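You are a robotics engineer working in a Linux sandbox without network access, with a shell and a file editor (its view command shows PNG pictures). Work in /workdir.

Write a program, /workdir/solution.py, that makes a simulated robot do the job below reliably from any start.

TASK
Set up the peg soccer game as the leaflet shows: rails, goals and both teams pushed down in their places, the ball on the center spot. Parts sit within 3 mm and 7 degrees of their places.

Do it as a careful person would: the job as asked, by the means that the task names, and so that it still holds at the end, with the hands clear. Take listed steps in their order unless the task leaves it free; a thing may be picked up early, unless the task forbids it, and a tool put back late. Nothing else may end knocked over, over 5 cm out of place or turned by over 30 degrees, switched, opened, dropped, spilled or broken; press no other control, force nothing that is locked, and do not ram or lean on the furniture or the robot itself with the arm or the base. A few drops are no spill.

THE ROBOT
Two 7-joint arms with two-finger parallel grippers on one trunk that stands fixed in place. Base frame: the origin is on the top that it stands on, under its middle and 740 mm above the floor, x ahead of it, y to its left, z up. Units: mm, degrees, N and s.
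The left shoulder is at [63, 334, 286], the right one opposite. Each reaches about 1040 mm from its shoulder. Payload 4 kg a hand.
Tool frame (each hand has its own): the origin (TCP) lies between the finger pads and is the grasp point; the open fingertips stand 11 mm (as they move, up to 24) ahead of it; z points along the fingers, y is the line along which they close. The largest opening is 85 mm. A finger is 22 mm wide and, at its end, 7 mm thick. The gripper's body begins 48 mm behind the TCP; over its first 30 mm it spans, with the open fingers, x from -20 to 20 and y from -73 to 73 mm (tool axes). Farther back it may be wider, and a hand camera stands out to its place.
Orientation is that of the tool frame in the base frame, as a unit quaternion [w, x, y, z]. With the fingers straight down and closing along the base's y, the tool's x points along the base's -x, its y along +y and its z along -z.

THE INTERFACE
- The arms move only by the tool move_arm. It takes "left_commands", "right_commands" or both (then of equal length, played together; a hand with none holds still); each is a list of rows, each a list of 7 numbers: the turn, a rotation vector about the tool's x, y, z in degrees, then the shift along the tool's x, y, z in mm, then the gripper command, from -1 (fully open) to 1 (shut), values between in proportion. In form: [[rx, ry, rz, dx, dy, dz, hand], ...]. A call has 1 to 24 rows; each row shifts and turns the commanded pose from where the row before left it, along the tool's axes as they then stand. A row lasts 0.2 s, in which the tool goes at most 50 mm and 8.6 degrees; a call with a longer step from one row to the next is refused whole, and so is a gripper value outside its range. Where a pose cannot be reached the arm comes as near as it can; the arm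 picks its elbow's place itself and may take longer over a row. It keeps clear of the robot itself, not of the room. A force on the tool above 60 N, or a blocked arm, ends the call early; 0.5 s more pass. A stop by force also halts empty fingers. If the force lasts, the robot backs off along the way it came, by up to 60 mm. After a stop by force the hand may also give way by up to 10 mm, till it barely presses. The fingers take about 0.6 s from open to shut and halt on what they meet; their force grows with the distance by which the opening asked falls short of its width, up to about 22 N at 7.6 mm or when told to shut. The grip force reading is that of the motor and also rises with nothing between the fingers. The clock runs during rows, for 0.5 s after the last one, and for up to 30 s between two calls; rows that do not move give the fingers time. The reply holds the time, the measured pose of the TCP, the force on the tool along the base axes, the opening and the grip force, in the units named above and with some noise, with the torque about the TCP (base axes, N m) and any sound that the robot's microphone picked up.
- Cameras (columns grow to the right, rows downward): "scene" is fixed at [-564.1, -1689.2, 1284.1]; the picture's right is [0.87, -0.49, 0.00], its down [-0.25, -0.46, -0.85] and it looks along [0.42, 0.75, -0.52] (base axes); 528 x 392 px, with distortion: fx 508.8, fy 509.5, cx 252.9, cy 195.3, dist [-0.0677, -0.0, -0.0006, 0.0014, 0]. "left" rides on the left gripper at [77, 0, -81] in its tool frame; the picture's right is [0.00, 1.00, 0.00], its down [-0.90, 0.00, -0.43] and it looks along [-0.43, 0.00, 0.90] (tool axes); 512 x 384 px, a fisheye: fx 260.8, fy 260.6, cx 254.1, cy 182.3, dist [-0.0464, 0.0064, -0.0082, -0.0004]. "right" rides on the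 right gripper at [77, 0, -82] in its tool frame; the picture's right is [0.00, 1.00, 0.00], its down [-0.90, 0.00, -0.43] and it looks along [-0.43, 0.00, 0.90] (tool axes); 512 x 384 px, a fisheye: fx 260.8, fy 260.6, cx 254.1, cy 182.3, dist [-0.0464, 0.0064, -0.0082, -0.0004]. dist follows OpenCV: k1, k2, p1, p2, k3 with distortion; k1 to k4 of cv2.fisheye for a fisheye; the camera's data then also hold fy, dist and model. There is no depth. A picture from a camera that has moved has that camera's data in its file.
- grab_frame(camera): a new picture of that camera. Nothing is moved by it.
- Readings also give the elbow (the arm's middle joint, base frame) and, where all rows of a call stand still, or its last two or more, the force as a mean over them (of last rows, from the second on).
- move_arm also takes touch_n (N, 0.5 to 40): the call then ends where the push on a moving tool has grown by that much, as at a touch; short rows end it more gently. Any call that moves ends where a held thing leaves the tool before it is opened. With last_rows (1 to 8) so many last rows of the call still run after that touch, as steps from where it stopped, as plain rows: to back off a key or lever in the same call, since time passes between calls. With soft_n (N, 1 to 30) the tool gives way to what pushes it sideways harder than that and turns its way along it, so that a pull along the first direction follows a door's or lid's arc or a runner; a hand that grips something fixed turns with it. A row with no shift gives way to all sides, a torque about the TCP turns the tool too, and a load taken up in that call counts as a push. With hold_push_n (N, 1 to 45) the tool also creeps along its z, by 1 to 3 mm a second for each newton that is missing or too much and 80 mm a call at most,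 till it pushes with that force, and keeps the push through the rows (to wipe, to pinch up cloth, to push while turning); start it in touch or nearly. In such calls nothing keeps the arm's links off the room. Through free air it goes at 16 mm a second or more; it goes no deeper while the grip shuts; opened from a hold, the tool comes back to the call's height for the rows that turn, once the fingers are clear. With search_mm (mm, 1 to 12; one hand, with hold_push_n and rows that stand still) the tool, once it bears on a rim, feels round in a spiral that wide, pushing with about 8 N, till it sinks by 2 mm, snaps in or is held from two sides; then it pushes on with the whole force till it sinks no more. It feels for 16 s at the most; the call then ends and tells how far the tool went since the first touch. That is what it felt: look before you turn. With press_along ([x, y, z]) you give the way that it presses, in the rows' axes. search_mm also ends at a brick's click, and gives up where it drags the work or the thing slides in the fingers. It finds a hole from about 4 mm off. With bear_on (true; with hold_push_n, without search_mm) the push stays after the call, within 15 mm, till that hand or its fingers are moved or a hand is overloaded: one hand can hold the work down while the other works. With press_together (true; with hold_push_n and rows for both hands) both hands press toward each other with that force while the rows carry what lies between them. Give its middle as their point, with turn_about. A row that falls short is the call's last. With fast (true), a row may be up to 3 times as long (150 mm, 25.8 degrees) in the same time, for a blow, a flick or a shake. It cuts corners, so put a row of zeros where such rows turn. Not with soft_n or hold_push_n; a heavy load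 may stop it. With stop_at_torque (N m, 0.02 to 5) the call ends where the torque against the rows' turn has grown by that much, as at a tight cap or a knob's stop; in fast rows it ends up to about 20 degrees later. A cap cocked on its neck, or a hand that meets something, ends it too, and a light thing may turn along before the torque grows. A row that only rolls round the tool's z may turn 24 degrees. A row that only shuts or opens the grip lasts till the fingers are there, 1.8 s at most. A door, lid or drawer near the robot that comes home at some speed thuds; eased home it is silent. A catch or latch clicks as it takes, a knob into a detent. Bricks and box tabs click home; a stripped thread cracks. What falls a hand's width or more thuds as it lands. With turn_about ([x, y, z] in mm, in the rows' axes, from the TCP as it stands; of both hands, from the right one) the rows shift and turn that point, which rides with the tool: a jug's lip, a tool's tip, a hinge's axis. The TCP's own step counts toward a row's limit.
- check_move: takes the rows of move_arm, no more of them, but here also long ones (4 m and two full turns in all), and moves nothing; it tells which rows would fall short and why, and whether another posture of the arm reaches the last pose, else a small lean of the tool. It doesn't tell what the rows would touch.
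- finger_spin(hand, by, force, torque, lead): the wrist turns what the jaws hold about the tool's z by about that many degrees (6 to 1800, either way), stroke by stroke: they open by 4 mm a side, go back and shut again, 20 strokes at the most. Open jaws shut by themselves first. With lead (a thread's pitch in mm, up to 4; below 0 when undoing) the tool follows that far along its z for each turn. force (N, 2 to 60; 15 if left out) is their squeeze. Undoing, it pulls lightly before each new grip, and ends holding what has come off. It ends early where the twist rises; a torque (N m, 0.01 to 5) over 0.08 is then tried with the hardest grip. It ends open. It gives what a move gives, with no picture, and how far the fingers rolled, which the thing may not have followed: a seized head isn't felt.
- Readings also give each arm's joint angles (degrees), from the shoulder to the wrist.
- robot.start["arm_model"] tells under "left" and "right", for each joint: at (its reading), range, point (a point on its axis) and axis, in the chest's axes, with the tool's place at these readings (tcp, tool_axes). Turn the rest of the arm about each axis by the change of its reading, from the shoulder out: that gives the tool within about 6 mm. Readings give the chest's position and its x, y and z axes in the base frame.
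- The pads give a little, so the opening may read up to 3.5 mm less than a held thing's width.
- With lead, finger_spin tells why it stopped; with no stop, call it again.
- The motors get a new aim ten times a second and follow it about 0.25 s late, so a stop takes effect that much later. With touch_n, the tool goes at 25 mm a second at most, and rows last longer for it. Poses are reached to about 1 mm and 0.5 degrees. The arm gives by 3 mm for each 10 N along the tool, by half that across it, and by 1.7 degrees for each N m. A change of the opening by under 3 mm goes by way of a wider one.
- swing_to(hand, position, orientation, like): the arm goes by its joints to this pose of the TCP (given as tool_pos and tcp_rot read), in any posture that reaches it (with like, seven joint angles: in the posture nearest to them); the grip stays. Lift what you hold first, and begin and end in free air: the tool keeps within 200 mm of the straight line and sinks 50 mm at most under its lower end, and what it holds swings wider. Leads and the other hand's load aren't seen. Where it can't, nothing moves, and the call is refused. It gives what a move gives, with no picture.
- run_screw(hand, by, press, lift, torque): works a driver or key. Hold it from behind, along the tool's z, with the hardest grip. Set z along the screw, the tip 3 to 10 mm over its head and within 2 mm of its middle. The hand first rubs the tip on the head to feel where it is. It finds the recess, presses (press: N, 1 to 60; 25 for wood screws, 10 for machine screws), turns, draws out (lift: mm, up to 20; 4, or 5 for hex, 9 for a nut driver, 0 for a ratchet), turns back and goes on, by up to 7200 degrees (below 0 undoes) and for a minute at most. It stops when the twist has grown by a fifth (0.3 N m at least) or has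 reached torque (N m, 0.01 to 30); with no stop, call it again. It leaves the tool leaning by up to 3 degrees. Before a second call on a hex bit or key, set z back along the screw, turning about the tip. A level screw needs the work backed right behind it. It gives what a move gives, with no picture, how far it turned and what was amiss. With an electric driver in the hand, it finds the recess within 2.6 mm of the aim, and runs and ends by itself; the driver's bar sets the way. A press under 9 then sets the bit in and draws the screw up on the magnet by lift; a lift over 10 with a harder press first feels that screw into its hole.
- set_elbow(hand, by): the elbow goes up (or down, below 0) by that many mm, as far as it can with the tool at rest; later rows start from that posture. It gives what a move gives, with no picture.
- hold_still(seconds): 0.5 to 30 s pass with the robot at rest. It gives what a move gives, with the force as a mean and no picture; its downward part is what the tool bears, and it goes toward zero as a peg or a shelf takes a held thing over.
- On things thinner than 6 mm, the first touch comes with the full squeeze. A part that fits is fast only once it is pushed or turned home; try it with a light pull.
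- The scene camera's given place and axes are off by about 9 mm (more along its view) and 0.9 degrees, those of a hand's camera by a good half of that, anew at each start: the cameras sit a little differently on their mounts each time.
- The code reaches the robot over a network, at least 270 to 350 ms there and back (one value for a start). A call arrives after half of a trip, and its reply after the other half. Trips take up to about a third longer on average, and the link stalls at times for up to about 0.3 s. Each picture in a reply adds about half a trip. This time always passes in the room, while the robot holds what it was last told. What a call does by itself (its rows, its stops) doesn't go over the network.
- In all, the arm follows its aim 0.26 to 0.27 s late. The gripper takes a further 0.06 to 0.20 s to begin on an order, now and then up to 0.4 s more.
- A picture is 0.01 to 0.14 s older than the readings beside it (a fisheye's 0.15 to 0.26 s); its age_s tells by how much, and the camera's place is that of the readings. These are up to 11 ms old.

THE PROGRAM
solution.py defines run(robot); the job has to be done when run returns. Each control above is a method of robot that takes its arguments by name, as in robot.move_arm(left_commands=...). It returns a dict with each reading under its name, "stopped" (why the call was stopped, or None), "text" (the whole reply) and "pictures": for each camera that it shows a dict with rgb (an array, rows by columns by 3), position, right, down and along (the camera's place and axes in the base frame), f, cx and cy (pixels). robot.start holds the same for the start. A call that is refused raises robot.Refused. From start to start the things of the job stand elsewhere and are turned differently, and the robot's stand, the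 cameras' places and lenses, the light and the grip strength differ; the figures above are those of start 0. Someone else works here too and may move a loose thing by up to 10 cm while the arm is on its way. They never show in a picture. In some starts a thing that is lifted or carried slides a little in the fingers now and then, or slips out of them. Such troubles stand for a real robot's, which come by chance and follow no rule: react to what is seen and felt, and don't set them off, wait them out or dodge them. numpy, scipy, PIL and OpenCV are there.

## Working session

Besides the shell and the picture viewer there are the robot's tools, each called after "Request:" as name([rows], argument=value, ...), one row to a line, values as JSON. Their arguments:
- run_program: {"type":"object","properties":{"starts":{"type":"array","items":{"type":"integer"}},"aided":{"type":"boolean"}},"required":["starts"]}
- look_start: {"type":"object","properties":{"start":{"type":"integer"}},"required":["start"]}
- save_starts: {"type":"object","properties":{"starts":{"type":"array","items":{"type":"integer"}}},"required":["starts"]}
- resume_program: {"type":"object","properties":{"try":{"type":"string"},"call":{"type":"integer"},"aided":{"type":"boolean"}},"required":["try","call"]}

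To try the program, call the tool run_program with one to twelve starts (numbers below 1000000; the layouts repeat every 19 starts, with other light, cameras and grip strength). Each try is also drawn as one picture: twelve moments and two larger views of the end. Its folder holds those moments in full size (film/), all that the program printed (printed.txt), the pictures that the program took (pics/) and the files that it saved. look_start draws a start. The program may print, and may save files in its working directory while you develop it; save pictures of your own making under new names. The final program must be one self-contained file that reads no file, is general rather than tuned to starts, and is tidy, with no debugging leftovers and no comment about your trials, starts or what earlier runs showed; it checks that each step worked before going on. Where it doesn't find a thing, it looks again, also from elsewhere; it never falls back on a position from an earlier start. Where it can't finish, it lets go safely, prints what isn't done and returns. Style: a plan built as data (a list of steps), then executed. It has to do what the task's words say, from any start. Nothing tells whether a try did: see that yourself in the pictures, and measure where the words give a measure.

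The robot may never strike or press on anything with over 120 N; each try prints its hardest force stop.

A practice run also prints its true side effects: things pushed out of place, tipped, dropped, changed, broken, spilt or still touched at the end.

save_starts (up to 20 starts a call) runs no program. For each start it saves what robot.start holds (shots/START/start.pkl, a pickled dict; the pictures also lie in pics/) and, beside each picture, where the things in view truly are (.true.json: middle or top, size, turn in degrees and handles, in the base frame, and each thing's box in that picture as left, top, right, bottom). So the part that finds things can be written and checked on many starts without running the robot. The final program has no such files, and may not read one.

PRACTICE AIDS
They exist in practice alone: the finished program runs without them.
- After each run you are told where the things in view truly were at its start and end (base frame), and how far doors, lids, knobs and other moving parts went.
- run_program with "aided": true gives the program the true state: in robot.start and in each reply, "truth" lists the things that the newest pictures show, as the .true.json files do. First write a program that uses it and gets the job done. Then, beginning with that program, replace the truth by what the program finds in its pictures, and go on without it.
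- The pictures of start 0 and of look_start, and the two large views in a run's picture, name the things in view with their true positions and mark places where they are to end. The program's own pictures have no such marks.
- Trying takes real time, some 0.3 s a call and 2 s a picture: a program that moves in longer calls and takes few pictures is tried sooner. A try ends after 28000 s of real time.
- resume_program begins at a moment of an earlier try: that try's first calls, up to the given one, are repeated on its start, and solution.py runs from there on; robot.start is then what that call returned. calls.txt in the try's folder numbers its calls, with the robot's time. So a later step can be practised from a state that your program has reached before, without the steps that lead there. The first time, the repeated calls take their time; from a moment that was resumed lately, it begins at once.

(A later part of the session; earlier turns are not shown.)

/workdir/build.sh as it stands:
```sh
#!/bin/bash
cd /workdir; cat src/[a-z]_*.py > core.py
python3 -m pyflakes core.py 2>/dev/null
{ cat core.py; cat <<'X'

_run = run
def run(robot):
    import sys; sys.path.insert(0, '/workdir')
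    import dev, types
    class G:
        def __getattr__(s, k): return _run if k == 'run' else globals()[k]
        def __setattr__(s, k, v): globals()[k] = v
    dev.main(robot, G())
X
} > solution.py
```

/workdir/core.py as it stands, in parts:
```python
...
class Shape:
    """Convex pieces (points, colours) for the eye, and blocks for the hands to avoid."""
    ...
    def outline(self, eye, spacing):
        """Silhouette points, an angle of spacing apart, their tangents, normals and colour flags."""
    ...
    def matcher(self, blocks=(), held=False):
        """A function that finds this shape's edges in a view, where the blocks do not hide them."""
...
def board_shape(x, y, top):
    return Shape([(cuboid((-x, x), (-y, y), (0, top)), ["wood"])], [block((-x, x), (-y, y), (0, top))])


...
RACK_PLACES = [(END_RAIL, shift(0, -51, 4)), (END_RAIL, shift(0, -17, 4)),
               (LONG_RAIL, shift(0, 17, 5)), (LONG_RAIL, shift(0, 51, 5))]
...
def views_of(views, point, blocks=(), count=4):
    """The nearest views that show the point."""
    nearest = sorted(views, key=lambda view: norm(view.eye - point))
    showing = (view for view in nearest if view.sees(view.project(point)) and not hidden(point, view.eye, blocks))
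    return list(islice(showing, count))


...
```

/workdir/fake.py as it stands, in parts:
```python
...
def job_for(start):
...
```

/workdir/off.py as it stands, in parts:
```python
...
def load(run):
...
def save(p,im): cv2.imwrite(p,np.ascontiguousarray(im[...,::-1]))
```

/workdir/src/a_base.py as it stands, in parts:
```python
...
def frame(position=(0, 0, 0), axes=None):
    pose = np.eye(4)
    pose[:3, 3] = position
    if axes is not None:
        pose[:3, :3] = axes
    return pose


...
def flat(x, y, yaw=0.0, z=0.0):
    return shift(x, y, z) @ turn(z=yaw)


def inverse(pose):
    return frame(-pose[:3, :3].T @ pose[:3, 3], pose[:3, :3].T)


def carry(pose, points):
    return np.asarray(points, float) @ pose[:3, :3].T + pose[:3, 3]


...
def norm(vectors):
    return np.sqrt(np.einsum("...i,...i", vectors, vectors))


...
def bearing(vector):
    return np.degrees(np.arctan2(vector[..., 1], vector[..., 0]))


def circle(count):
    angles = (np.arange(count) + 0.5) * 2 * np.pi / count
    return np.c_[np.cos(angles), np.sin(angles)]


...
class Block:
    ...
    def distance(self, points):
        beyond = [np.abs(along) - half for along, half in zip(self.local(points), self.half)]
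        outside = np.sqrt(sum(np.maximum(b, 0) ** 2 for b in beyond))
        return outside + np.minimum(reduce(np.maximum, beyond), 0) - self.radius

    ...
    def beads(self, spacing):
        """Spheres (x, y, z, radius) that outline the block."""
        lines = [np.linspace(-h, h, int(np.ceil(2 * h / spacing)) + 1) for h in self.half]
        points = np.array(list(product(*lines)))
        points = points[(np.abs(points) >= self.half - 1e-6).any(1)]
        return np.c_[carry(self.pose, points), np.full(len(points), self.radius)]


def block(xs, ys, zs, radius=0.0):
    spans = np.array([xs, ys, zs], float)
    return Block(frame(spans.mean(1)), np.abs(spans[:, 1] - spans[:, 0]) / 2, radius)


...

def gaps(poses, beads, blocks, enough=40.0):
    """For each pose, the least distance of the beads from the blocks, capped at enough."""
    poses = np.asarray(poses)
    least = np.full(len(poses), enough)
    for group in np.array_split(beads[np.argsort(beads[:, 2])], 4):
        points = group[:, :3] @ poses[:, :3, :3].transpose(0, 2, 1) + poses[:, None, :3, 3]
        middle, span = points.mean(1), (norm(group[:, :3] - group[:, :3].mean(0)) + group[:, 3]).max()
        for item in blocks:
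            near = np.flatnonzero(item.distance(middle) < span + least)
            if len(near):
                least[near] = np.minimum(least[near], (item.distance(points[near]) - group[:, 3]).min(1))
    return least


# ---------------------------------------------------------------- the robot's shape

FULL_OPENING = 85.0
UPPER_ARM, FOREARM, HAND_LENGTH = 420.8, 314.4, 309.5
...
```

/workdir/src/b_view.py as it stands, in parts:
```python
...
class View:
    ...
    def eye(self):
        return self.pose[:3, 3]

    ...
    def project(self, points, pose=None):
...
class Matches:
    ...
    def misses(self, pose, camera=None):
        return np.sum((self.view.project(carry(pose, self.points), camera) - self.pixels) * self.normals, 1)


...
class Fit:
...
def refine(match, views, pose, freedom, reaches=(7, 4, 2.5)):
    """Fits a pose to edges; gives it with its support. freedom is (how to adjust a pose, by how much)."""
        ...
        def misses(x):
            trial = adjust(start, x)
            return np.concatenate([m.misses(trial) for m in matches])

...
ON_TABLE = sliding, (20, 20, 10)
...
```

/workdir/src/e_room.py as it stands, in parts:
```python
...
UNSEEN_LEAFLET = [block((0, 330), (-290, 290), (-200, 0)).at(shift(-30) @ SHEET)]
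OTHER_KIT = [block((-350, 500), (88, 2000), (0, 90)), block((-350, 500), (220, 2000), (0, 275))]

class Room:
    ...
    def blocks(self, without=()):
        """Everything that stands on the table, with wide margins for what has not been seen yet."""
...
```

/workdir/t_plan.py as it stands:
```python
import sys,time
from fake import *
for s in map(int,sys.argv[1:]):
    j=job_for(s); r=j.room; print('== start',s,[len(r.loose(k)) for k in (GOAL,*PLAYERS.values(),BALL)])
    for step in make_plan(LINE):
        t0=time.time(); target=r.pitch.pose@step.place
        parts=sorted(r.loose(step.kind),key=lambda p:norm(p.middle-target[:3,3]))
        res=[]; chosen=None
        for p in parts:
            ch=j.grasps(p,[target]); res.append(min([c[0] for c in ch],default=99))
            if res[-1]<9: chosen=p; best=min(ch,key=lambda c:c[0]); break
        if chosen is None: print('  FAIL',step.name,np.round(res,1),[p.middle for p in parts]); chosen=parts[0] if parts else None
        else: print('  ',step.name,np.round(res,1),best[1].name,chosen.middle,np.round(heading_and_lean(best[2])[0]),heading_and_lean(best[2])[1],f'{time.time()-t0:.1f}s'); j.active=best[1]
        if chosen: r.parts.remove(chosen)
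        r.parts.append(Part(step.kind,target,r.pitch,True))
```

View /workdir/v/m.png

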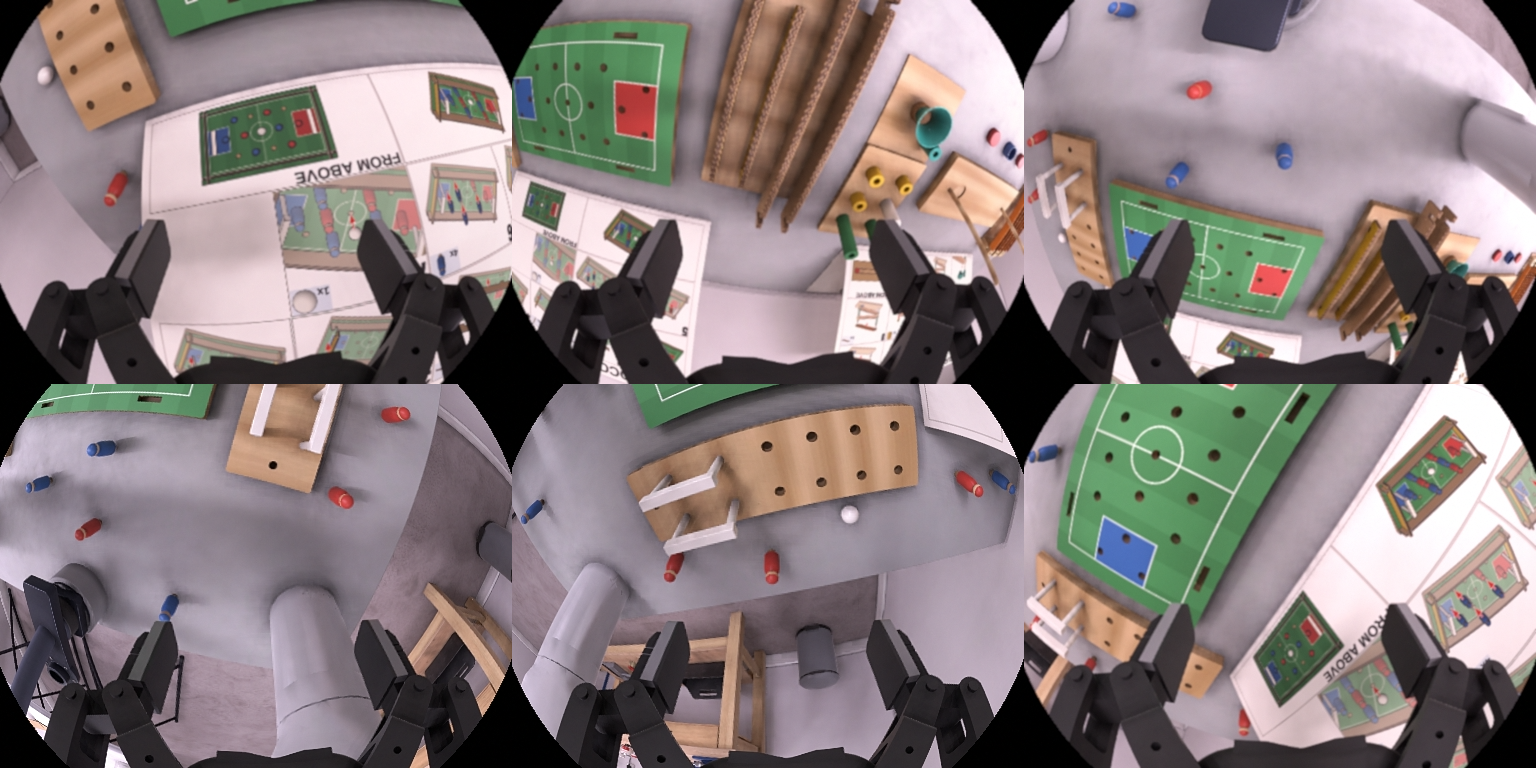

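```bash
cd /workdir && cat > t3.py <<'E'
from off import *
import fake
ims=[]
for s,run in [(0,'runs/009_start0')]+[(s,f'runs/010_start{s}') for s in (1,2,4,5,6,7,8,9)]:
    views,extra,log=load(run); r=fake.job_for(s).room
    pt=carry(r.rack.pose,(0,120,20)); v=views_of(views,pt)[0]
    im=v.raw.copy()
    for z,c in ((0,(255,0,0)),(60,(0,255,0)),(90,(0,0,255))):
        P=carry(frame(r.rack.pose[:3,3]),[(x,88,z) for x in range(-200,201,10)])
        for p in v.project(P): cv2.circle(im,tuple(map(int,p)),1,c,-1)
    cv2.putText(im,str(s)+str(v.eye.round()),(5,15),0,.5,(255,255,0))
    ims.append(im)
save('v/m.png',np.vstack([np.hstack(ims[k:k+3]) for k in (0,3,6)]))
E
python3 t3.py
```

```text
(no output)
```

View /workdir/v/m.png

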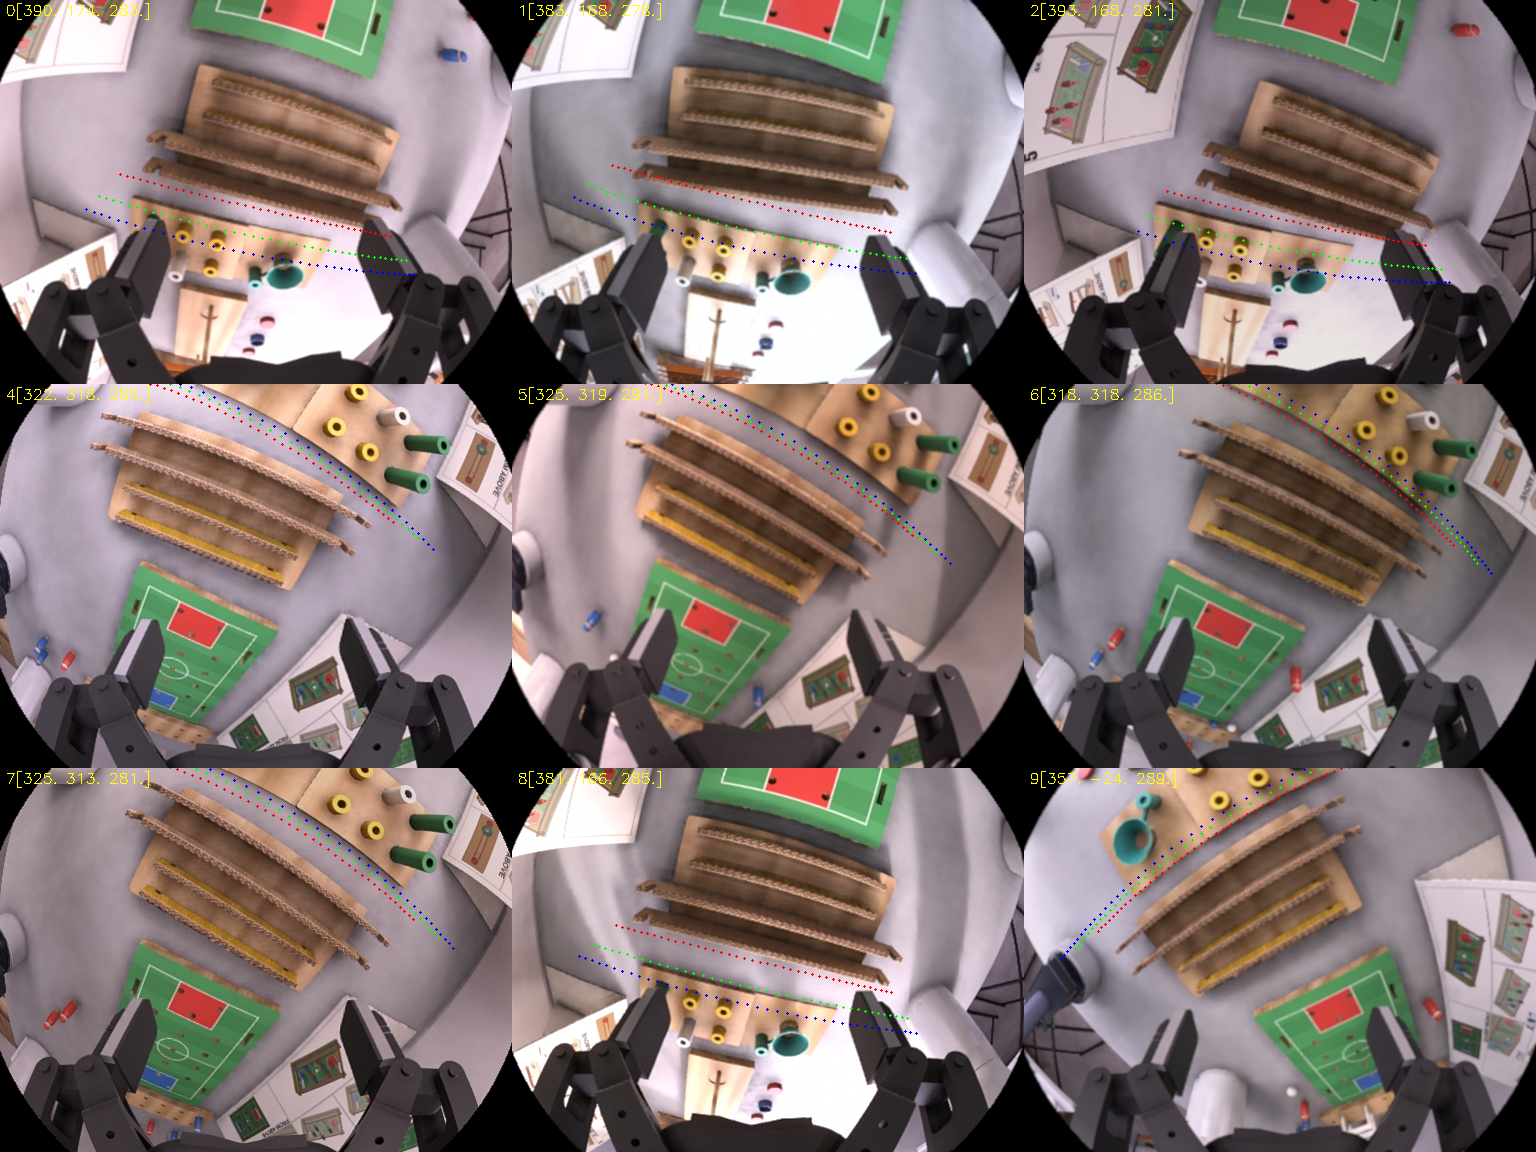

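```bash
cd /workdir && python3 - <<'E'
import re
p='src/a_base.py'; s=open(p).read()
old=s[s.index('def gaps('):s.index('# ---------------------------------------------------------------- the robot\'s shape')]
new='''def gaps(poses, beads, blocks, enough=40.0):
    """For each pose, the least distance of the beads from the blocks, capped at enough."""
    poses = np.asarray(poses)
    least = np.full(len(poses), enough)
    frames, sizes = np.array([item.pose for item in blocks]), np.array([item.half + item.radius for item in blocks])
    for group in np.array_split(beads[np.argsort(beads[:, 2])], 5):
        points = group[:, :3] @ poses[:, :3, :3].transpose(0, 2, 1) + poses[:, None, :3, 3]
        span = (norm(group[:, :3] - group[:, :3].mean(0)) + group[:, 3]).max()
        middles = (points.mean(1) - frames[:, None, :3, 3]) @ frames[:, :3, :3]
        nearest = norm(np.maximum(np.abs(middles) - sizes[:, None], 0)) - span
        for k in np.flatnonzero((nearest < least).any(1)):
            near = nearest[k] < least
            least[near] = np.minimum(least[near], (blocks[k].distance(points[near]) - group[:, 3]).min(1))
    return least


'''
s=s.replace(old,new); open(p,'w').write(s)
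p='src/e_room.py'; s=open(p).read()
s=s.replace("OTHER_KIT = [block((-350, 500), (88, 2000), (0, 90)), block((-350, 500), (220, 2000), (0, 275))]",
"OTHER_KIT = [block((-350, 500), (beyond, 2000), (0, top)) for beyond, top in ((84, 25), (110, 90), (220, 275))]")
open(p,'w').write(s)
E
./build.sh; time python3 t_plan.py 0; (python3 t_plan.py 1 2 3 4 5 6 7 8 9 > v/p1.txt &  python3 t_plan.py 10 11 12 13 14 15 16 17 18 > v/p2.txt; wait); grep -h -E "==|FAIL" v/p1.txt v/p2.txt | grep -v '\[\] \[\]'
```

```text
== start 0 [2, 3, 4, 1]
   far long rail [2.9] right [326.05 268.    26.5 ] -1.0 [-0.  0.] 0.8s
   near long rail [2.3] right [326.64 301.99  26.5 ] -1.0 [-0.  0.] 0.7s
   end rail at the red end [2.] right [324.86 200.01  20.  ] -1.0 [-0.  0.] 1.0s
   end rail at the blue end [1.3] right [325.45 234.    20.  ] -1.0 [-0.  0.] 0.8s
   goal at the red end [1.6] left [ 290. -211.   40.] 0.0 [-0.  0.] 0.4s
   goal at the blue end [1.2] left [ 290. -259.   40.] 0.0 [-0.  0.] 0.3s
   red player at (0, 85) [2.1] left [ 223.   -309.     27.15] -70.0 [-9.4  -3.42] 2.5s
   red player at (-48, 20) [2.3] right [ 334.   -341.     27.15] 2.0 [-0.35  9.99] 1.8s
   red player at (48, 60) [1.1] right [ 586.   -279.     27.15] -54.0 [-0.  0.] 2.1s
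  FAIL red player at (0, -40) [] []
   blue player at (0, -85) [1.8] right [220.   -48.    27.15] 64.0 [-8.99  4.38] 1.8s
   blue player at (-48, -60) [0.9] right [168.    62.    27.15] 70.0 [-0. -0.] 1.3s
   blue player at (48, -20) [1.4] right [ 658.   -281.     27.15] -122.0 [0. 0.] 1.2s
   blue player at (0, 40) [1.5] left [  41.   -157.     27.15] -87.0 [-0.  0.] 2.3s
   ball on the center spot [2.4] right [ 432. -306.   10.] 72.0 [-0. -0.] 1.0s
== start 1 [2, 4, 4, 1]
== start 2 [2, 4, 4, 1]
== start 3 [2, 4, 4, 1]
== start 4 [2, 4, 4, 1]
== start 5 [2, 4, 4, 1]
  FAIL red player at (0, -40) [99] [array([ 514.85, -320.  ,    9.  ])]
== start 6 [2, 4, 4, 1]
  FAIL blue player at (0, 40) [99] [array([ 448.9 , -166.05,   19.09])]
  FAIL ball on the center spot [99] [array([ 494., -176.,   10.])]
== start 7 [2, 4, 4, 1]
== start 8 [2, 4, 4, 1]
== start 9 [2, 4, 4, 1]
== start 10 [2, 4, 4, 1]
== start 11 [2, 4, 4, 1]
== start 12 [2, 4, 4, 1]
  FAIL red player at (0, -40) [10.4] [array([ 356.86, -374.99,    9.  ])]
== start 13 [2, 4, 4, 1]
== start 14 [2, 4, 4, 1]
  FAIL blue player at (0, 40) [99] [array([ 285.86, -325.97,    9.  ])]
== start 15 [2, 4, 4, 1]
== start 16 [2, 4, 4, 1]
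  FAIL red player at (0, -40) [99] [array([ 568.  , -273.  ,   27.15])]
  FAIL ball on the center spot [99] [array([ 482., -340.,   10.])]
== start 17 [2, 4, 4, 1]
  FAIL ball on the center spot [99] [array([ 404., -293.,   10.])]
== start 18 [2, 4, 3, 1]
real	0m19.309s
user	0m19.285s
sys	0m0.104s
```

Request:
run_program(starts=[0,3,10,13], aided=true)

```text
start 0: the program ran to its end; ended at 524 s after 236 calls; force stops 0; side effects: none; picture: runs/012_start0/film.png
truly, at the start (base frame, mm): long rail middle [326.0, 268.0, 27.0], turned -1.0 degrees; end rail middle [325.0, 200.0, 20.0], turned -1.0 degrees; white goal middle [290.0, -259.0, 40.0], turned -90.0 degrees; red peg player middle [334.0, -341.0, 27.0], turned -130.0 degrees; red peg player middle [586.0, -279.0, 27.0], turned 138.0 degrees; red peg player middle [223.0, -309.0, 27.0], turned -10.0 degrees; long rail middle [327.0, 302.0, 27.0], turned -1.0 degrees; end rail middle [325.0, 234.0, 20.0], turned -1.0 degrees; white goal middle [290.0, -211.0, 40.0], turned -90.0 degrees; blue peg player middle [168.0, 62.0, 27.0], turned 178.0 degrees; blue peg player middle [41.0, -157.0, 27.0], turned 93.0 degrees; blue peg player middle [220.0, -48.0, 27.0], turned -56.0 degrees; blue peg player middle [658.0, -281.0, 27.0], turned 82.0 degrees; white wooden ball middle [432.0, -306.0, 10.0], turned 159.0 degrees; peg soccer leaflet middle [629.0, -5.0, 133.0], turned -90.0 degrees; soccer pitch middle [365.0, -5.0, 9.0], turned -90.0 degrees
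truly, at the end (base frame, mm): long rail middle [450.0, -5.0, 29.0], turned 90.0 degrees; end rail middle [325.0, 199.0, 20.0], turned -2.0 degrees; white goal middle [290.0, -259.0, 40.0], turned -90.0 degrees; red peg player middle [334.0, -341.0, 27.0], turned -130.0 degrees; red peg player middle [586.0, -279.0, 27.0], turned 138.0 degrees; red peg player middle [122.0, -38.0, 27.0], turned -147.0 degrees; red peg player middle [223.0, -309.0, 27.0], turned -10.0 degrees; long rail middle [280.0, -5.0, 29.0], turned -90.0 degrees; end rail middle [326.0, 233.0, 20.0], turned -2.0 degrees; white goal middle [290.0, -211.0, 40.0], turned -90.0 degrees; blue peg player middle [168.0, 62.0, 27.0], turned 178.0 degrees; blue peg player middle [41.0, -157.0, 27.0], turned 93.0 degrees; blue peg player middle [220.0, -48.0, 27.0], turned -56.0 degrees; blue peg player middle [658.0, -281.0, 27.0], turned 82.0 degrees; white wooden ball middle [432.0, -306.0, 10.0], turned 159.0 degrees; rail stand middle [326.0, 250.0, 8.0], turned -92.0 degrees
Stopped: the end rail is not where it was. Not done: end rail at the red end, end rail at the blue end, goal at the red end, goal at the blue end, red player at (0, 85), red player at (-48, 20), red player at (48, 60), red player at (0, -40), blue player at (0, -85), blue player at (-48, -60), blue player at (48, -20), blue player at (0, 40), ball on the center spot.

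start 3: the program ran to its end; ended at 421 s after 200 calls; force stops 0; side effects: none; picture: runs/012_start3/film.png
truly, at the start (base frame, mm): long rail middle [370.0, 271.0, 27.0], turned 7.0 degrees; end rail middle [379.0, 203.0, 20.0], turned 7.0 degrees; white goal middle [290.0, -259.0, 40.0], turned -90.0 degrees; red peg player middle [491.0, -138.0, 27.0], turned -88.0 degrees; red peg player middle [544.0, -247.0, 27.0], turned 153.0 degrees; red peg player middle [436.0, -365.0, 27.0], turned -75.0 degrees; red peg player middle [387.0, -362.0, 27.0], turned -147.0 degrees; long rail middle [366.0, 304.0, 27.0], turned 7.0 degrees; end rail middle [375.0, 237.0, 20.0], turned 7.0 degrees; white goal middle [290.0, -211.0, 40.0], turned -90.0 degrees; blue peg player middle [159.0, -180.0, 27.0], turned 79.0 degrees; blue peg player middle [175.0, -257.0, 27.0], turned -94.0 degrees; blue peg player middle [351.0, -305.0, 27.0], turned -57.0 degrees; blue peg player middle [158.0, -300.0, 27.0], turned -144.0 degrees; white wooden ball middle [325.0, -347.0, 10.0], turned -141.0 degrees; peg soccer leaflet middle [629.0, -5.0, 133.0], turned -90.0 degrees
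truly, at the end (base frame, mm): long rail middle [450.0, -5.0, 29.0], turned 90.0 degrees; end rail middle [380.0, 202.0, 20.0], turned 7.0 degrees; white goal middle [290.0, -259.0, 40.0], turned -90.0 degrees; red peg player middle [491.0, -138.0, 27.0], turned -88.0 degrees; red peg player middle [544.0, -247.0, 27.0], turned 153.0 degrees; red peg player middle [436.0, -365.0, 27.0], turned -75.0 degrees; red peg player middle [387.0, -362.0, 27.0], turned -147.0 degrees; long rail middle [279.0, -4.0, 29.0], turned -90.0 degrees; end rail middle [375.0, 236.0, 20.0], turned 7.0 degrees; white goal middle [290.0, -211.0, 40.0], turned -90.0 degrees; blue peg player middle [159.0, -180.0, 27.0], turned 79.0 degrees; blue peg player middle [175.0, -257.0, 27.0], turned -94.0 degrees; blue peg player middle [351.0, -305.0, 27.0], turned -57.0 degrees; blue peg player middle [158.0, -300.0, 27.0], turned -144.0 degrees; white wooden ball middle [325.0, -347.0, 10.0], turned -141.0 degrees; rail stand middle [373.0, 253.0, 8.0], turned -83.0 degrees
Stopped: the end rail is not where it was. Not done: end rail at the red end, end rail at the blue end, goal at the red end, goal at the blue end, red player at (0, 85), red player at (-48, 20), red player at (48, 60), red player at (0, -40), blue player at (0, -85), blue player at (-48, -60), blue player at (48, -20), blue player at (0, 40), ball on the center spot.

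start 10: the program ran to its end; ended at 424 s after 199 calls; force stops 0; side effects: none; picture: runs/012_start10/film.png
truly, at the start (base frame, mm): long rail middle [301.0, 261.0, 27.0], turned -7.0 degrees; end rail middle [293.0, 193.0, 20.0], turned -7.0 degrees; white goal middle [264.0, -257.0, 40.0], turned -91.0 degrees; red peg player middle [451.0, -353.0, 27.0], turned 0.0 degrees; red peg player middle [163.0, -143.0, 27.0], turned 79.0 degrees; red peg player middle [174.0, -9.0, 27.0], turned 7.0 degrees; red peg player middle [499.0, -79.0, 27.0], turned -115.0 degrees; long rail middle [305.0, 294.0, 27.0], turned -7.0 degrees; end rail middle [297.0, 227.0, 20.0], turned -7.0 degrees; white goal middle [265.0, -209.0, 40.0], turned -91.0 degrees; blue peg player middle [498.0, -144.0, 27.0], turned 163.0 degrees; blue peg player middle [390.0, -362.0, 27.0], turned 81.0 degrees; blue peg player middle [464.0, -312.0, 27.0], turned -89.0 degrees; blue peg player middle [296.0, -387.0, 27.0], turned 109.0 degrees; white wooden ball middle [180.0, -282.0, 10.0], turned -8.0 degrees; peg soccer leaflet middle [629.0, -5.0, 133.0], turned -90.0 degrees
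truly, at the end (base frame, mm): long rail middle [450.0, -5.0, 29.0], turned -90.0 degrees; end rail middle [294.0, 192.0, 20.0], turned -6.0 degrees; white goal middle [264.0, -257.0, 40.0], turned -91.0 degrees; red peg player middle [451.0, -353.0, 27.0], turned 0.0 degrees; red peg player middle [163.0, -143.0, 27.0], turned 79.0 degrees; red peg player middle [174.0, -9.0, 27.0], turned 7.0 degrees; red peg player middle [499.0, -79.0, 27.0], turned -115.0 degrees; long rail middle [280.0, -5.0, 29.0], turned -90.0 degrees; end rail middle [297.0, 226.0, 20.0], turned -6.0 degrees; white goal middle [265.0, -209.0, 40.0], turned -91.0 degrees; blue peg player middle [498.0, -144.0, 27.0], turned 163.0 degrees; blue peg player middle [390.0, -362.0, 27.0], turned 81.0 degrees; blue peg player middle [464.0, -312.0, 27.0], turned -89.0 degrees; blue peg player middle [296.0, -387.0, 27.0], turned 109.0 degrees; white wooden ball middle [180.0, -282.0, 10.0], turned -8.0 degrees; rail stand middle [299.0, 243.0, 8.0], turned -96.0 degrees
Stopped: the end rail is not where it was. Not done: end rail at the red end, end rail at the blue end, goal at the red end, goal at the blue end, red player at (0, 85), red player at (-48, 20), red player at (48, 60), red player at (0, -40), blue player at (0, -85), blue player at (-48, -60), blue player at (48, -20), blue player at (0, 40), ball on the center spot.

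start 13: the program ran to its end; ended at 418 s after 204 calls; force stops 0; side effects: none; picture: runs/012_start13/film.png
truly, at the start (base frame, mm): long rail middle [378.0, 295.0, 27.0], turned -1.0 degrees; end rail middle [376.0, 227.0, 20.0], turned -1.0 degrees; white goal middle [290.0, -259.0, 40.0], turned -90.0 degrees; red peg player middle [203.0, -31.0, 27.0], turned -85.0 degrees; red peg player middle [152.0, -274.0, 27.0], turned 28.0 degrees; red peg player middle [545.0, -261.0, 27.0], turned 16.0 degrees; red peg player middle [296.0, -336.0, 27.0], turned -140.0 degrees; long rail middle [378.0, 329.0, 27.0], turned -1.0 degrees; end rail middle [377.0, 261.0, 20.0], turned -1.0 degrees; white goal middle [290.0, -211.0, 40.0], turned -90.0 degrees; blue peg player middle [406.0, -349.0, 27.0], turned 75.0 degrees; blue peg player middle [166.0, 23.0, 27.0], turned 74.0 degrees; blue peg player middle [91.0, -115.0, 27.0], turned 17.0 degrees; blue peg player middle [229.0, 6.0, 27.0], turned -151.0 degrees; white wooden ball middle [152.0, -207.0, 10.0], turned 59.0 degrees; peg soccer leaflet middle [629.0, -5.0, 133.0], turned -90.0 degrees
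truly, at the end (base frame, mm): long rail middle [450.0, -6.0, 29.0], turned 90.0 degrees; end rail middle [377.0, 227.0, 20.0], turned 0.0 degrees; white goal middle [290.0, -259.0, 40.0], turned -90.0 degrees; red peg player middle [203.0, -31.0, 27.0], turned -85.0 degrees; red peg player middle [152.0, -274.0, 27.0], turned 28.0 degrees; red peg player middle [545.0, -261.0, 27.0], turned 16.0 degrees; red peg player middle [296.0, -336.0, 27.0], turned -140.0 degrees; long rail middle [280.0, -5.0, 29.0], turned -90.0 degrees; end rail middle [378.0, 261.0, 20.0], turned 0.0 degrees; white goal middle [290.0, -211.0, 40.0], turned -90.0 degrees; blue peg player middle [406.0, -349.0, 27.0], turned 75.0 degrees; blue peg player middle [166.0, 23.0, 27.0], turned 74.0 degrees; blue peg player middle [91.0, -115.0, 27.0], turned 17.0 degrees; blue peg player middle [229.0, 6.0, 27.0], turned -151.0 degrees; white wooden ball middle [152.0, -207.0, 10.0], turned 59.0 degrees; rail stand middle [378.0, 278.0, 8.0], turned -90.0 degrees
Stopped: the end rail is not where it was. Not done: end rail at the red end, end rail at the blue end, goal at the red end, goal at the blue end, red player at (0, 85), red player at (-48, 20), red player at (48, 60), red player at (0, -40), blue player at (0, -85), blue player at (-48, -60), blue player at (48, -20), blue player at (0, 40), ball on the center spot.
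```

```bash
cd /workdir && for s in 0 3; do sed -n '/=== step far/,$p' runs/012_start$s/trace.txt; done; grep -E "touch|shown" runs/012_start1[03]/trace.txt
```

```text
[89 t214 c100] === step far long rail
[91 t248 c101] pick long rail right [326.32 267.69  51.49] (-1.43 [-0.  0.])
[93 t250 c101] board rack [325.38 250.51] -1.55 0.77 90
[96 t255 c101] board rack [325.96 251.04] -1.83 0.85 41
[98 t258 c101] closed 6.50 [-0.24  0.2   0.29] [-0.4   0.24  2.29]
[108 t276 c102] shown 0.84 319 [-0.29 -0.7   0.05] [-0.82 -0.29 -0.22]
[113 t286 c102] board pitch [364.71  -5.18] -0.04 1.00 242
[113 t286 c102] own view 0.83 67 0.31 [ 0.   -0.02  0.06]
[115 t292 c102] touch 0.52 [-0.3  -0.28] 0.14 [-0.7  0.6  0.6] [-0.01 -0.1  -0.07]
[116 t294 c102]   push 0.52 [-0.2 -0.   0.8] [ 0.01 -0.09 -0.04]
[120 t299 c103] board pitch [365.18  -5.32] -0.05 0.99 273
[120 t299 c103] in place far long rail 0.91 70 0.34
[120 t299 c103] === step near long rail
[122 t305 c103] pick long rail right [327.59 302.01  51.49] (178.17 [ 0. -0.])
[124 t306 c104] board rack [326.25 249.87] -1.54 0.80 86
[127 t312 c104] board rack [337.32 249.33] -1.57 0.70 43
[128 t314 c104] trouble: the long rail is not where it was
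[130 t318 c105] pick long rail right [338.72 300.31  51.49] (178.43 [ 0. -0.])
[132 t319 c105] board rack [340.55 249.6 ] -1.45 0.72 82
[135 t324 c105] board rack [350.13 248.95] -1.66 0.71 44
[136 t326 c105] trouble: the long rail is not where it was
[142 t348 c108] pick long rail left [351.6  299.93  51.49] (-1.66 [-0.  0.])
[144 t350 c108] board rack [343.82 248.92] -1.41 0.63 82
[145 t352 c108] trouble: the long rail is not where it was
[147 t355 c109] pick long rail left [345.08 299.91  51.49] (-1.41 [-0.  0.])
[149 t356 c109] board rack [343.91 249.23] -1.44 0.65 79
[152 t362 c109] board rack [341.7  249.26] -1.57 0.78 43
[154 t365 c109] closed 6.50 [-0.07  0.5   0.13] [ 1.19 -0.29  1.89]
[164 t382 c113] shown 0.81 318 [15.13 -0.2  -0.25] [-0.73 -0.09  0.17]
[169 t397 c114] board pitch [364.82  -4.75] 0.14 0.87 254
[169 t397 c114] own view 0.71 65 0.30 [ 0.02  0.18 -0.04]
[171 t403 c114] touch -0.44 [-0.21 -0.34] 0.03 [-0.9 -0.4  0.8] [ 0.05 -0.29  0.06]
[172 t405 c114]   push -0.25 [0.  0.3 1.3] [ 0.01  0.14 -0.01]
[176 t410 c114] board pitch [365.04  -4.74] 0.14 0.89 273
[176 t410 c114] in place near long rail 0.84 89 0.44
[176 t410 c114] === step end rail at the red end
[178 t416 c115] pick end rail left [340.3  198.28  44.49] (-1.57 [-0.  0.])
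[180 t417 c115] board rack [348.26 250.78] -1.54 0.48 47
[181 t419 c115] trouble: the end rail is not where it was
[183 t423 c116] pick end rail left [346.89 199.79  44.49] (-1.54 [-0.  0.])
[185 t424 c116] board rack [347.76 250.72] -1.51 0.40 39
[185 t424 c116] board rack [326.   251.29] -1.49 0.65 71
[186 t426 c116] trouble: the end rail is not where it was
[188 t430 c118] pick end rail left [324.67 200.31  44.49] (-1.49 [-0.  0.])
[190 t431 c118] board rack [326.29 250.38] -0.82 0.59 53
[193 t436 c118] board rack [326.18 251.02] -1.24 0.42 22
[193 t436 c118] board rack [318.43 249.34] -1.07 0.52 32
[199 t446 c119] board rack [326.73 248.75] -1.46 0.81 219
[200 t448 c119] trouble: the end rail is not where it was
[205 t464 c120] pick end rail right [325.43 197.77  44.49] (-1.46 [-0.  0.])
[207 t466 c120] board rack [326.32 251.77] -1.75 0.57 51
[210 t471 c121] board rack [326.46 251.62] -1.58 0.43 19
[210 t471 c121] board rack [311.99 250.99] -2.14 0.32 15
[217 t483 c121] board rack [327.1  249.48] -1.61 0.66 168
[218 t486 c121] trouble: the end rail is not where it was
[220 t490 c123] pick end rail right [325.66 198.5   44.49] (178.39 [ 0. -0.])
[222 t492 c123] board rack [326.49 250.86] -2.21 0.66 48
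[225 t497 c123] board rack [326.51 250.57] -2.28 0.71 25
[225 t497 c123] board rack [296.7  251.73] -2.29 0.68 23
[235 t522 c124] board rack [326.57 251.01] -1.61 0.59 160
[236 t524 c124] trouble: the end rail is not where it was
[64 t140 c64] === step far long rail
[69 t185 c67] pick long rail left [370.13 270.34  51.49] (6.82 [-0. -0.])
[71 t187 c67] board rack [372.82 253.39] 7.37 0.75 71
[74 t192 c67] board rack [371.2  253.18] 7.46 0.79 42
[76 t195 c67] closed 6.50 [-0.42  0.14 -0.15] [-0.35 -0.32  1.79]
[86 t212 c68] shown 0.89 335 [-1.28 -0.16 -0.21] [-0.6  -0.43  0.37]
[91 t223 c68] board pitch [365.32  -5.99] 0.51 0.99 254
[91 t223 c68] own view 0.67 49 1.29 [ 0.03 -0.53  0.08]
[93 t229 c68] touch 0.32 [-0.38 -0.14] -0.14 [ 0.09 -1.1   1.  ] [-0.   -0.02 -0.01]
[94 t231 c68]   push 0.32 [0.  0.3 0.2] [ 0.    0.02 -0.  ]
[98 t236 c68] board pitch [365.06  -5.9 ] 0.48 1.00 303
[98 t236 c68] in place far long rail 0.72 120 0.27
[98 t236 c68] === step near long rail
[100 t242 c69] pick long rail left [364.57 303.74  51.49] (7.46 [-0. -0.])
[102 t243 c70] board rack [372.84 253.35] 7.40 0.90 114
[105 t248 c70] board rack [372.64 252.83] 7.57 0.93 54
[107 t252 c70] closed 6.10 [-0.21  0.55  0.18] [-1.15 -0.57  0.29]
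[118 t271 c70] shown 0.88 329 [-0.71 -0.21  0.22] [-0.62 -0.59  0.47]
[123 t283 c71] board pitch [364.8  -3.9] 0.42 0.86 222
[123 t283 c71] own view 0.65 51 1.36 [-0.19 -0.38  0.18]
[125 t287 c71] touch 8.89 [-0.84 -0.25] 0.21 [-1.    0.21  0.8 ] [-0.03 -0.02 -0.04]
[126 t290 c71]   push 0.82 [-2.71 -1.68  0.6 ] [-0.06  0.   -0.05]
[130 t295 c71] board pitch [364.95  -3.61] 0.31 0.86 269
[130 t295 c71] in place near long rail 0.75 127 0.39
[130 t295 c71] === step end rail at the red end
[132 t302 c72] pick end rail left [379.36 202.27  44.49] (7.57 [-0. -0.])
[134 t303 c72] board rack [372.66 253.04] 8.47 0.59 51
[137 t309 c73] board rack [373.79 253.38] 8.42 0.54 25
[137 t309 c73] board rack [358.45 250.36] 7.93 0.51 32
[143 t318 c73] board rack [373.81 251.88] 7.85 0.77 207
[144 t321 c73] trouble: the end rail is not where it was
[146 t327 c75] pick end rail left [380.78 201.36  44.49] (7.85 [-0. -0.])
[148 t329 c75] board rack [372.73 253.08] 8.39 0.58 52
[151 t334 c75] board rack [373.89 252.84] 8.78 0.44 19
[151 t334 c75] board rack [358.46 249.87] 7.94 0.44 27
[157 t343 c76] board rack [373.77 252.19] 7.89 0.78 209
[158 t346 c76] trouble: the end rail is not where it was
[160 t352 c77] pick end rail left [380.77 201.68  44.49] (7.89 [-0. -0.])
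[162 t354 c77] board rack [372.4  253.67] 8.13 0.52 48
[165 t359 c77] board rack [373.75 252.83] 8.78 0.45 19
[165 t359 c77] board rack [354.07 249.31] 7.91 0.40 29
[171 t369 c78] board rack [373.59 252.26] 7.91 0.76 204
[172 t371 c78] trouble: the end rail is not where it was
[174 t378 c79] pick end rail left [380.61 201.75  44.49] (7.91 [-0. -0.])
[176 t379 c79] board rack [372.36 254.03] 7.90 0.59 56
[179 t384 c79] board rack [373.99 252.96] 8.58 0.57 24
[179 t384 c79] board rack [351.98 249.38] 7.92 0.53 38
[185 t394 c80] board rack [373.86 252.19] 7.86 0.79 209
[186 t397 c80] trouble: the end rail is not where it was
[188 t403 c81] pick end rail left [380.84 201.67  44.49] (7.86 [-0. -0.])
[190 t404 c81] board rack [372.8  252.94] 8.43 0.57 52
[193 t409 c81] board rack [373.9  253.13] 8.58 0.44 20
[193 t409 c82] board rack [358.2  250.24] 7.71 0.45 28
[199 t418 c82] board rack [373.63 252.16] 7.87 0.77 207
[200 t421 c82] trouble: the end rail is not where it was
runs/012_start10/trace.txt:[85 t215 c69] shown 0.83 289 [-0.    0.15  0.63] [-0.01  0.31  0.29]
runs/012_start10/trace.txt:[92 t232 c70] touch 0.86 [-0.8  -0.28] -0.15 [0.01 0.7  1.1 ] [ 0.01  0.14 -0.01]
runs/012_start10/trace.txt:[116 t272 c72] shown 0.84 293 [-0.13  0.18  0.6 ] [-0.08  0.38  0.31]
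runs/012_start10/trace.txt:[123 t290 c72] touch 1.40 [-0.6  -0.09] 0.05 [-0.59  1.01  0.1 ] [-0.02  0.07 -0.02]
runs/012_start13/trace.txt:[86 t205 c62] shown 0.81 315 [-0.97 -0.17 -0.28] [-0.05 -0.27  0.74]
runs/012_start13/trace.txt:[93 t220 c63] touch 8.36 [ 0.14 -0.39] -0.06 [-1.01 -0.69 -0.  ] [-0.02 -0.01  0.1 ]
runs/012_start13/trace.txt:[97 t229 c63] touch 0.01 [ 0.23 -0.46] -0.06 [-0.5 -0.2  0.5] [-0.04 -0.08  0.05]
runs/012_start13/trace.txt:[122 t270 c65] shown 0.83 331 [-0.46 -0.13 -0.09] [-0.07 -0.37  0.66]
runs/012_start13/trace.txt:[129 t287 c65] touch 0.16 [ 0.15 -0.51] 0.13 [-1.3   0.21 -0.1 ] [-0.01 -0.08 -0.03]
```

```bash
cd /workdir && cat >> off.py <<'E'
def draw(v,shape,pose,blocks=(),held=False,reach=2.5,im=None,scale=1):
    im=v.raw.copy() if im is None else im
    if im.shape[1]==512 and scale!=1: im=cv2.resize(im,None,fx=scale,fy=scale,interpolation=cv2.INTER_CUBIC)
    pts=shape.outline(carry(inverse(pose),v.eye),max(2.0,shape.size.max()/50)/norm(v.eye-pose[:3,3]))[0]
    for p in v.project(carry(pose,pts)): cv2.circle(im,tuple(map(int,(p+.5)*scale)),1,(255,0,255),-1)
    m=shape.matcher(blocks,held)(v,pose,reach)
    for p,e in zip(m.pixels,m.misses(pose)): cv2.circle(im,tuple(map(int,(p+.5)*scale)),1,(0,255,0) if abs(e)<1 else (255,255,0),-1)
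    return im
def at(views,i): return min(views,key=lambda v:abs(v.index-i))
E
cat > t3.py <<'E'
from off import *
import fake
ims=[]
views,extra,log=load('runs/012_start0')
for i,gone in ((124,[2]),(127,[2]),(180,[2,3]),(190,[2,3]),(193,[2,3]),(207,[2,3])):
    v=at(views,i); pose=flat(326,250.6,-1.5)
    pieces=[(carry(pl,pts),c) for n,(k,pl) in enumerate(RACK_PLACES) if n not in gone for pts,c in k.shape.pieces]
    ims.append(draw(v,Shape(board_shape(120,66,16).pieces+pieces,[]),pose))
save('v/m.png',np.vstack([np.hstack(ims[k:k+3]) for k in (0,3)]))
E
python3 t3.py
```

```text
(no output)
```

View /workdir/v/m.png

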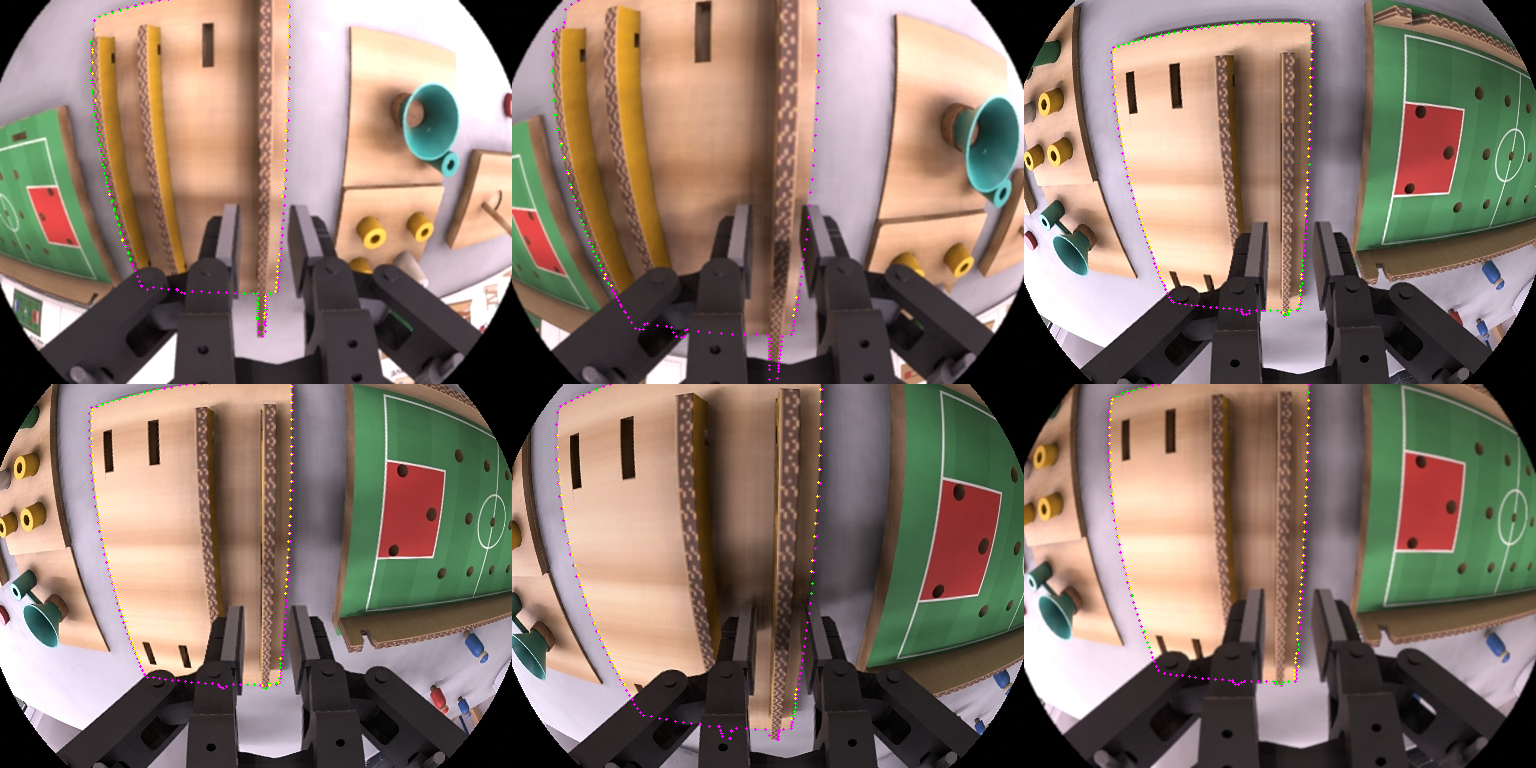

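```bash
cd /workdir && cat > t3.py <<'E'
from off import *
views,extra,log=load('runs/012_start0')
vs=[at(views,i) for i in (180,185,190,207,222,199,217)]
for hx in (119,120,121):
  for hy in (64,64.5,65,65.5,66):
    for top in (16,):
        pieces=[(carry(pl,pts),c) for n,(k,pl) in enumerate(RACK_PLACES) if n<2 for pts,c in k.shape.pieces]
        f=refine(Shape(board_shape(hx,hy,top).pieces+pieces,[]).matcher(),vs,flat(326,250.6,-1.5),ON_TABLE)
        print(hx,hy,top,f.pose[:2,3],bearing(f.pose[:3,0]).round(2),round(f.share,2),f.hits)
E
python3 t3.py
```

```text
119 64 16 [327.02 249.62] -1.59 0.69 571
119 64.5 16 [327.04 250.06] -1.57 0.86 712
119 65 16 [327.03 250.31] -1.57 0.83 690
119 65.5 16 [327.04 250.65] -1.51 0.68 518
119 66 16 [327.06 251.3 ] -1.52 0.6 461
120 64 16 [326.18 249.63] -1.57 0.69 566
120 64.5 16 [326.18 250.08] -1.55 0.86 704
120 65 16 [326.19 250.31] -1.55 0.83 681
120 65.5 16 [326.2  250.65] -1.5 0.68 511
120 66 16 [326.21 251.33] -1.52 0.6 449
121 64 16 [325.19 249.66] -1.56 0.63 507
121 64.5 16 [325.18 250.11] -1.54 0.81 651
121 65 16 [325.19 250.36] -1.56 0.77 624
121 65.5 16 [325.18 250.69] -1.52 0.61 457
121 66 16 [325.2  251.38] -1.53 0.52 390
```

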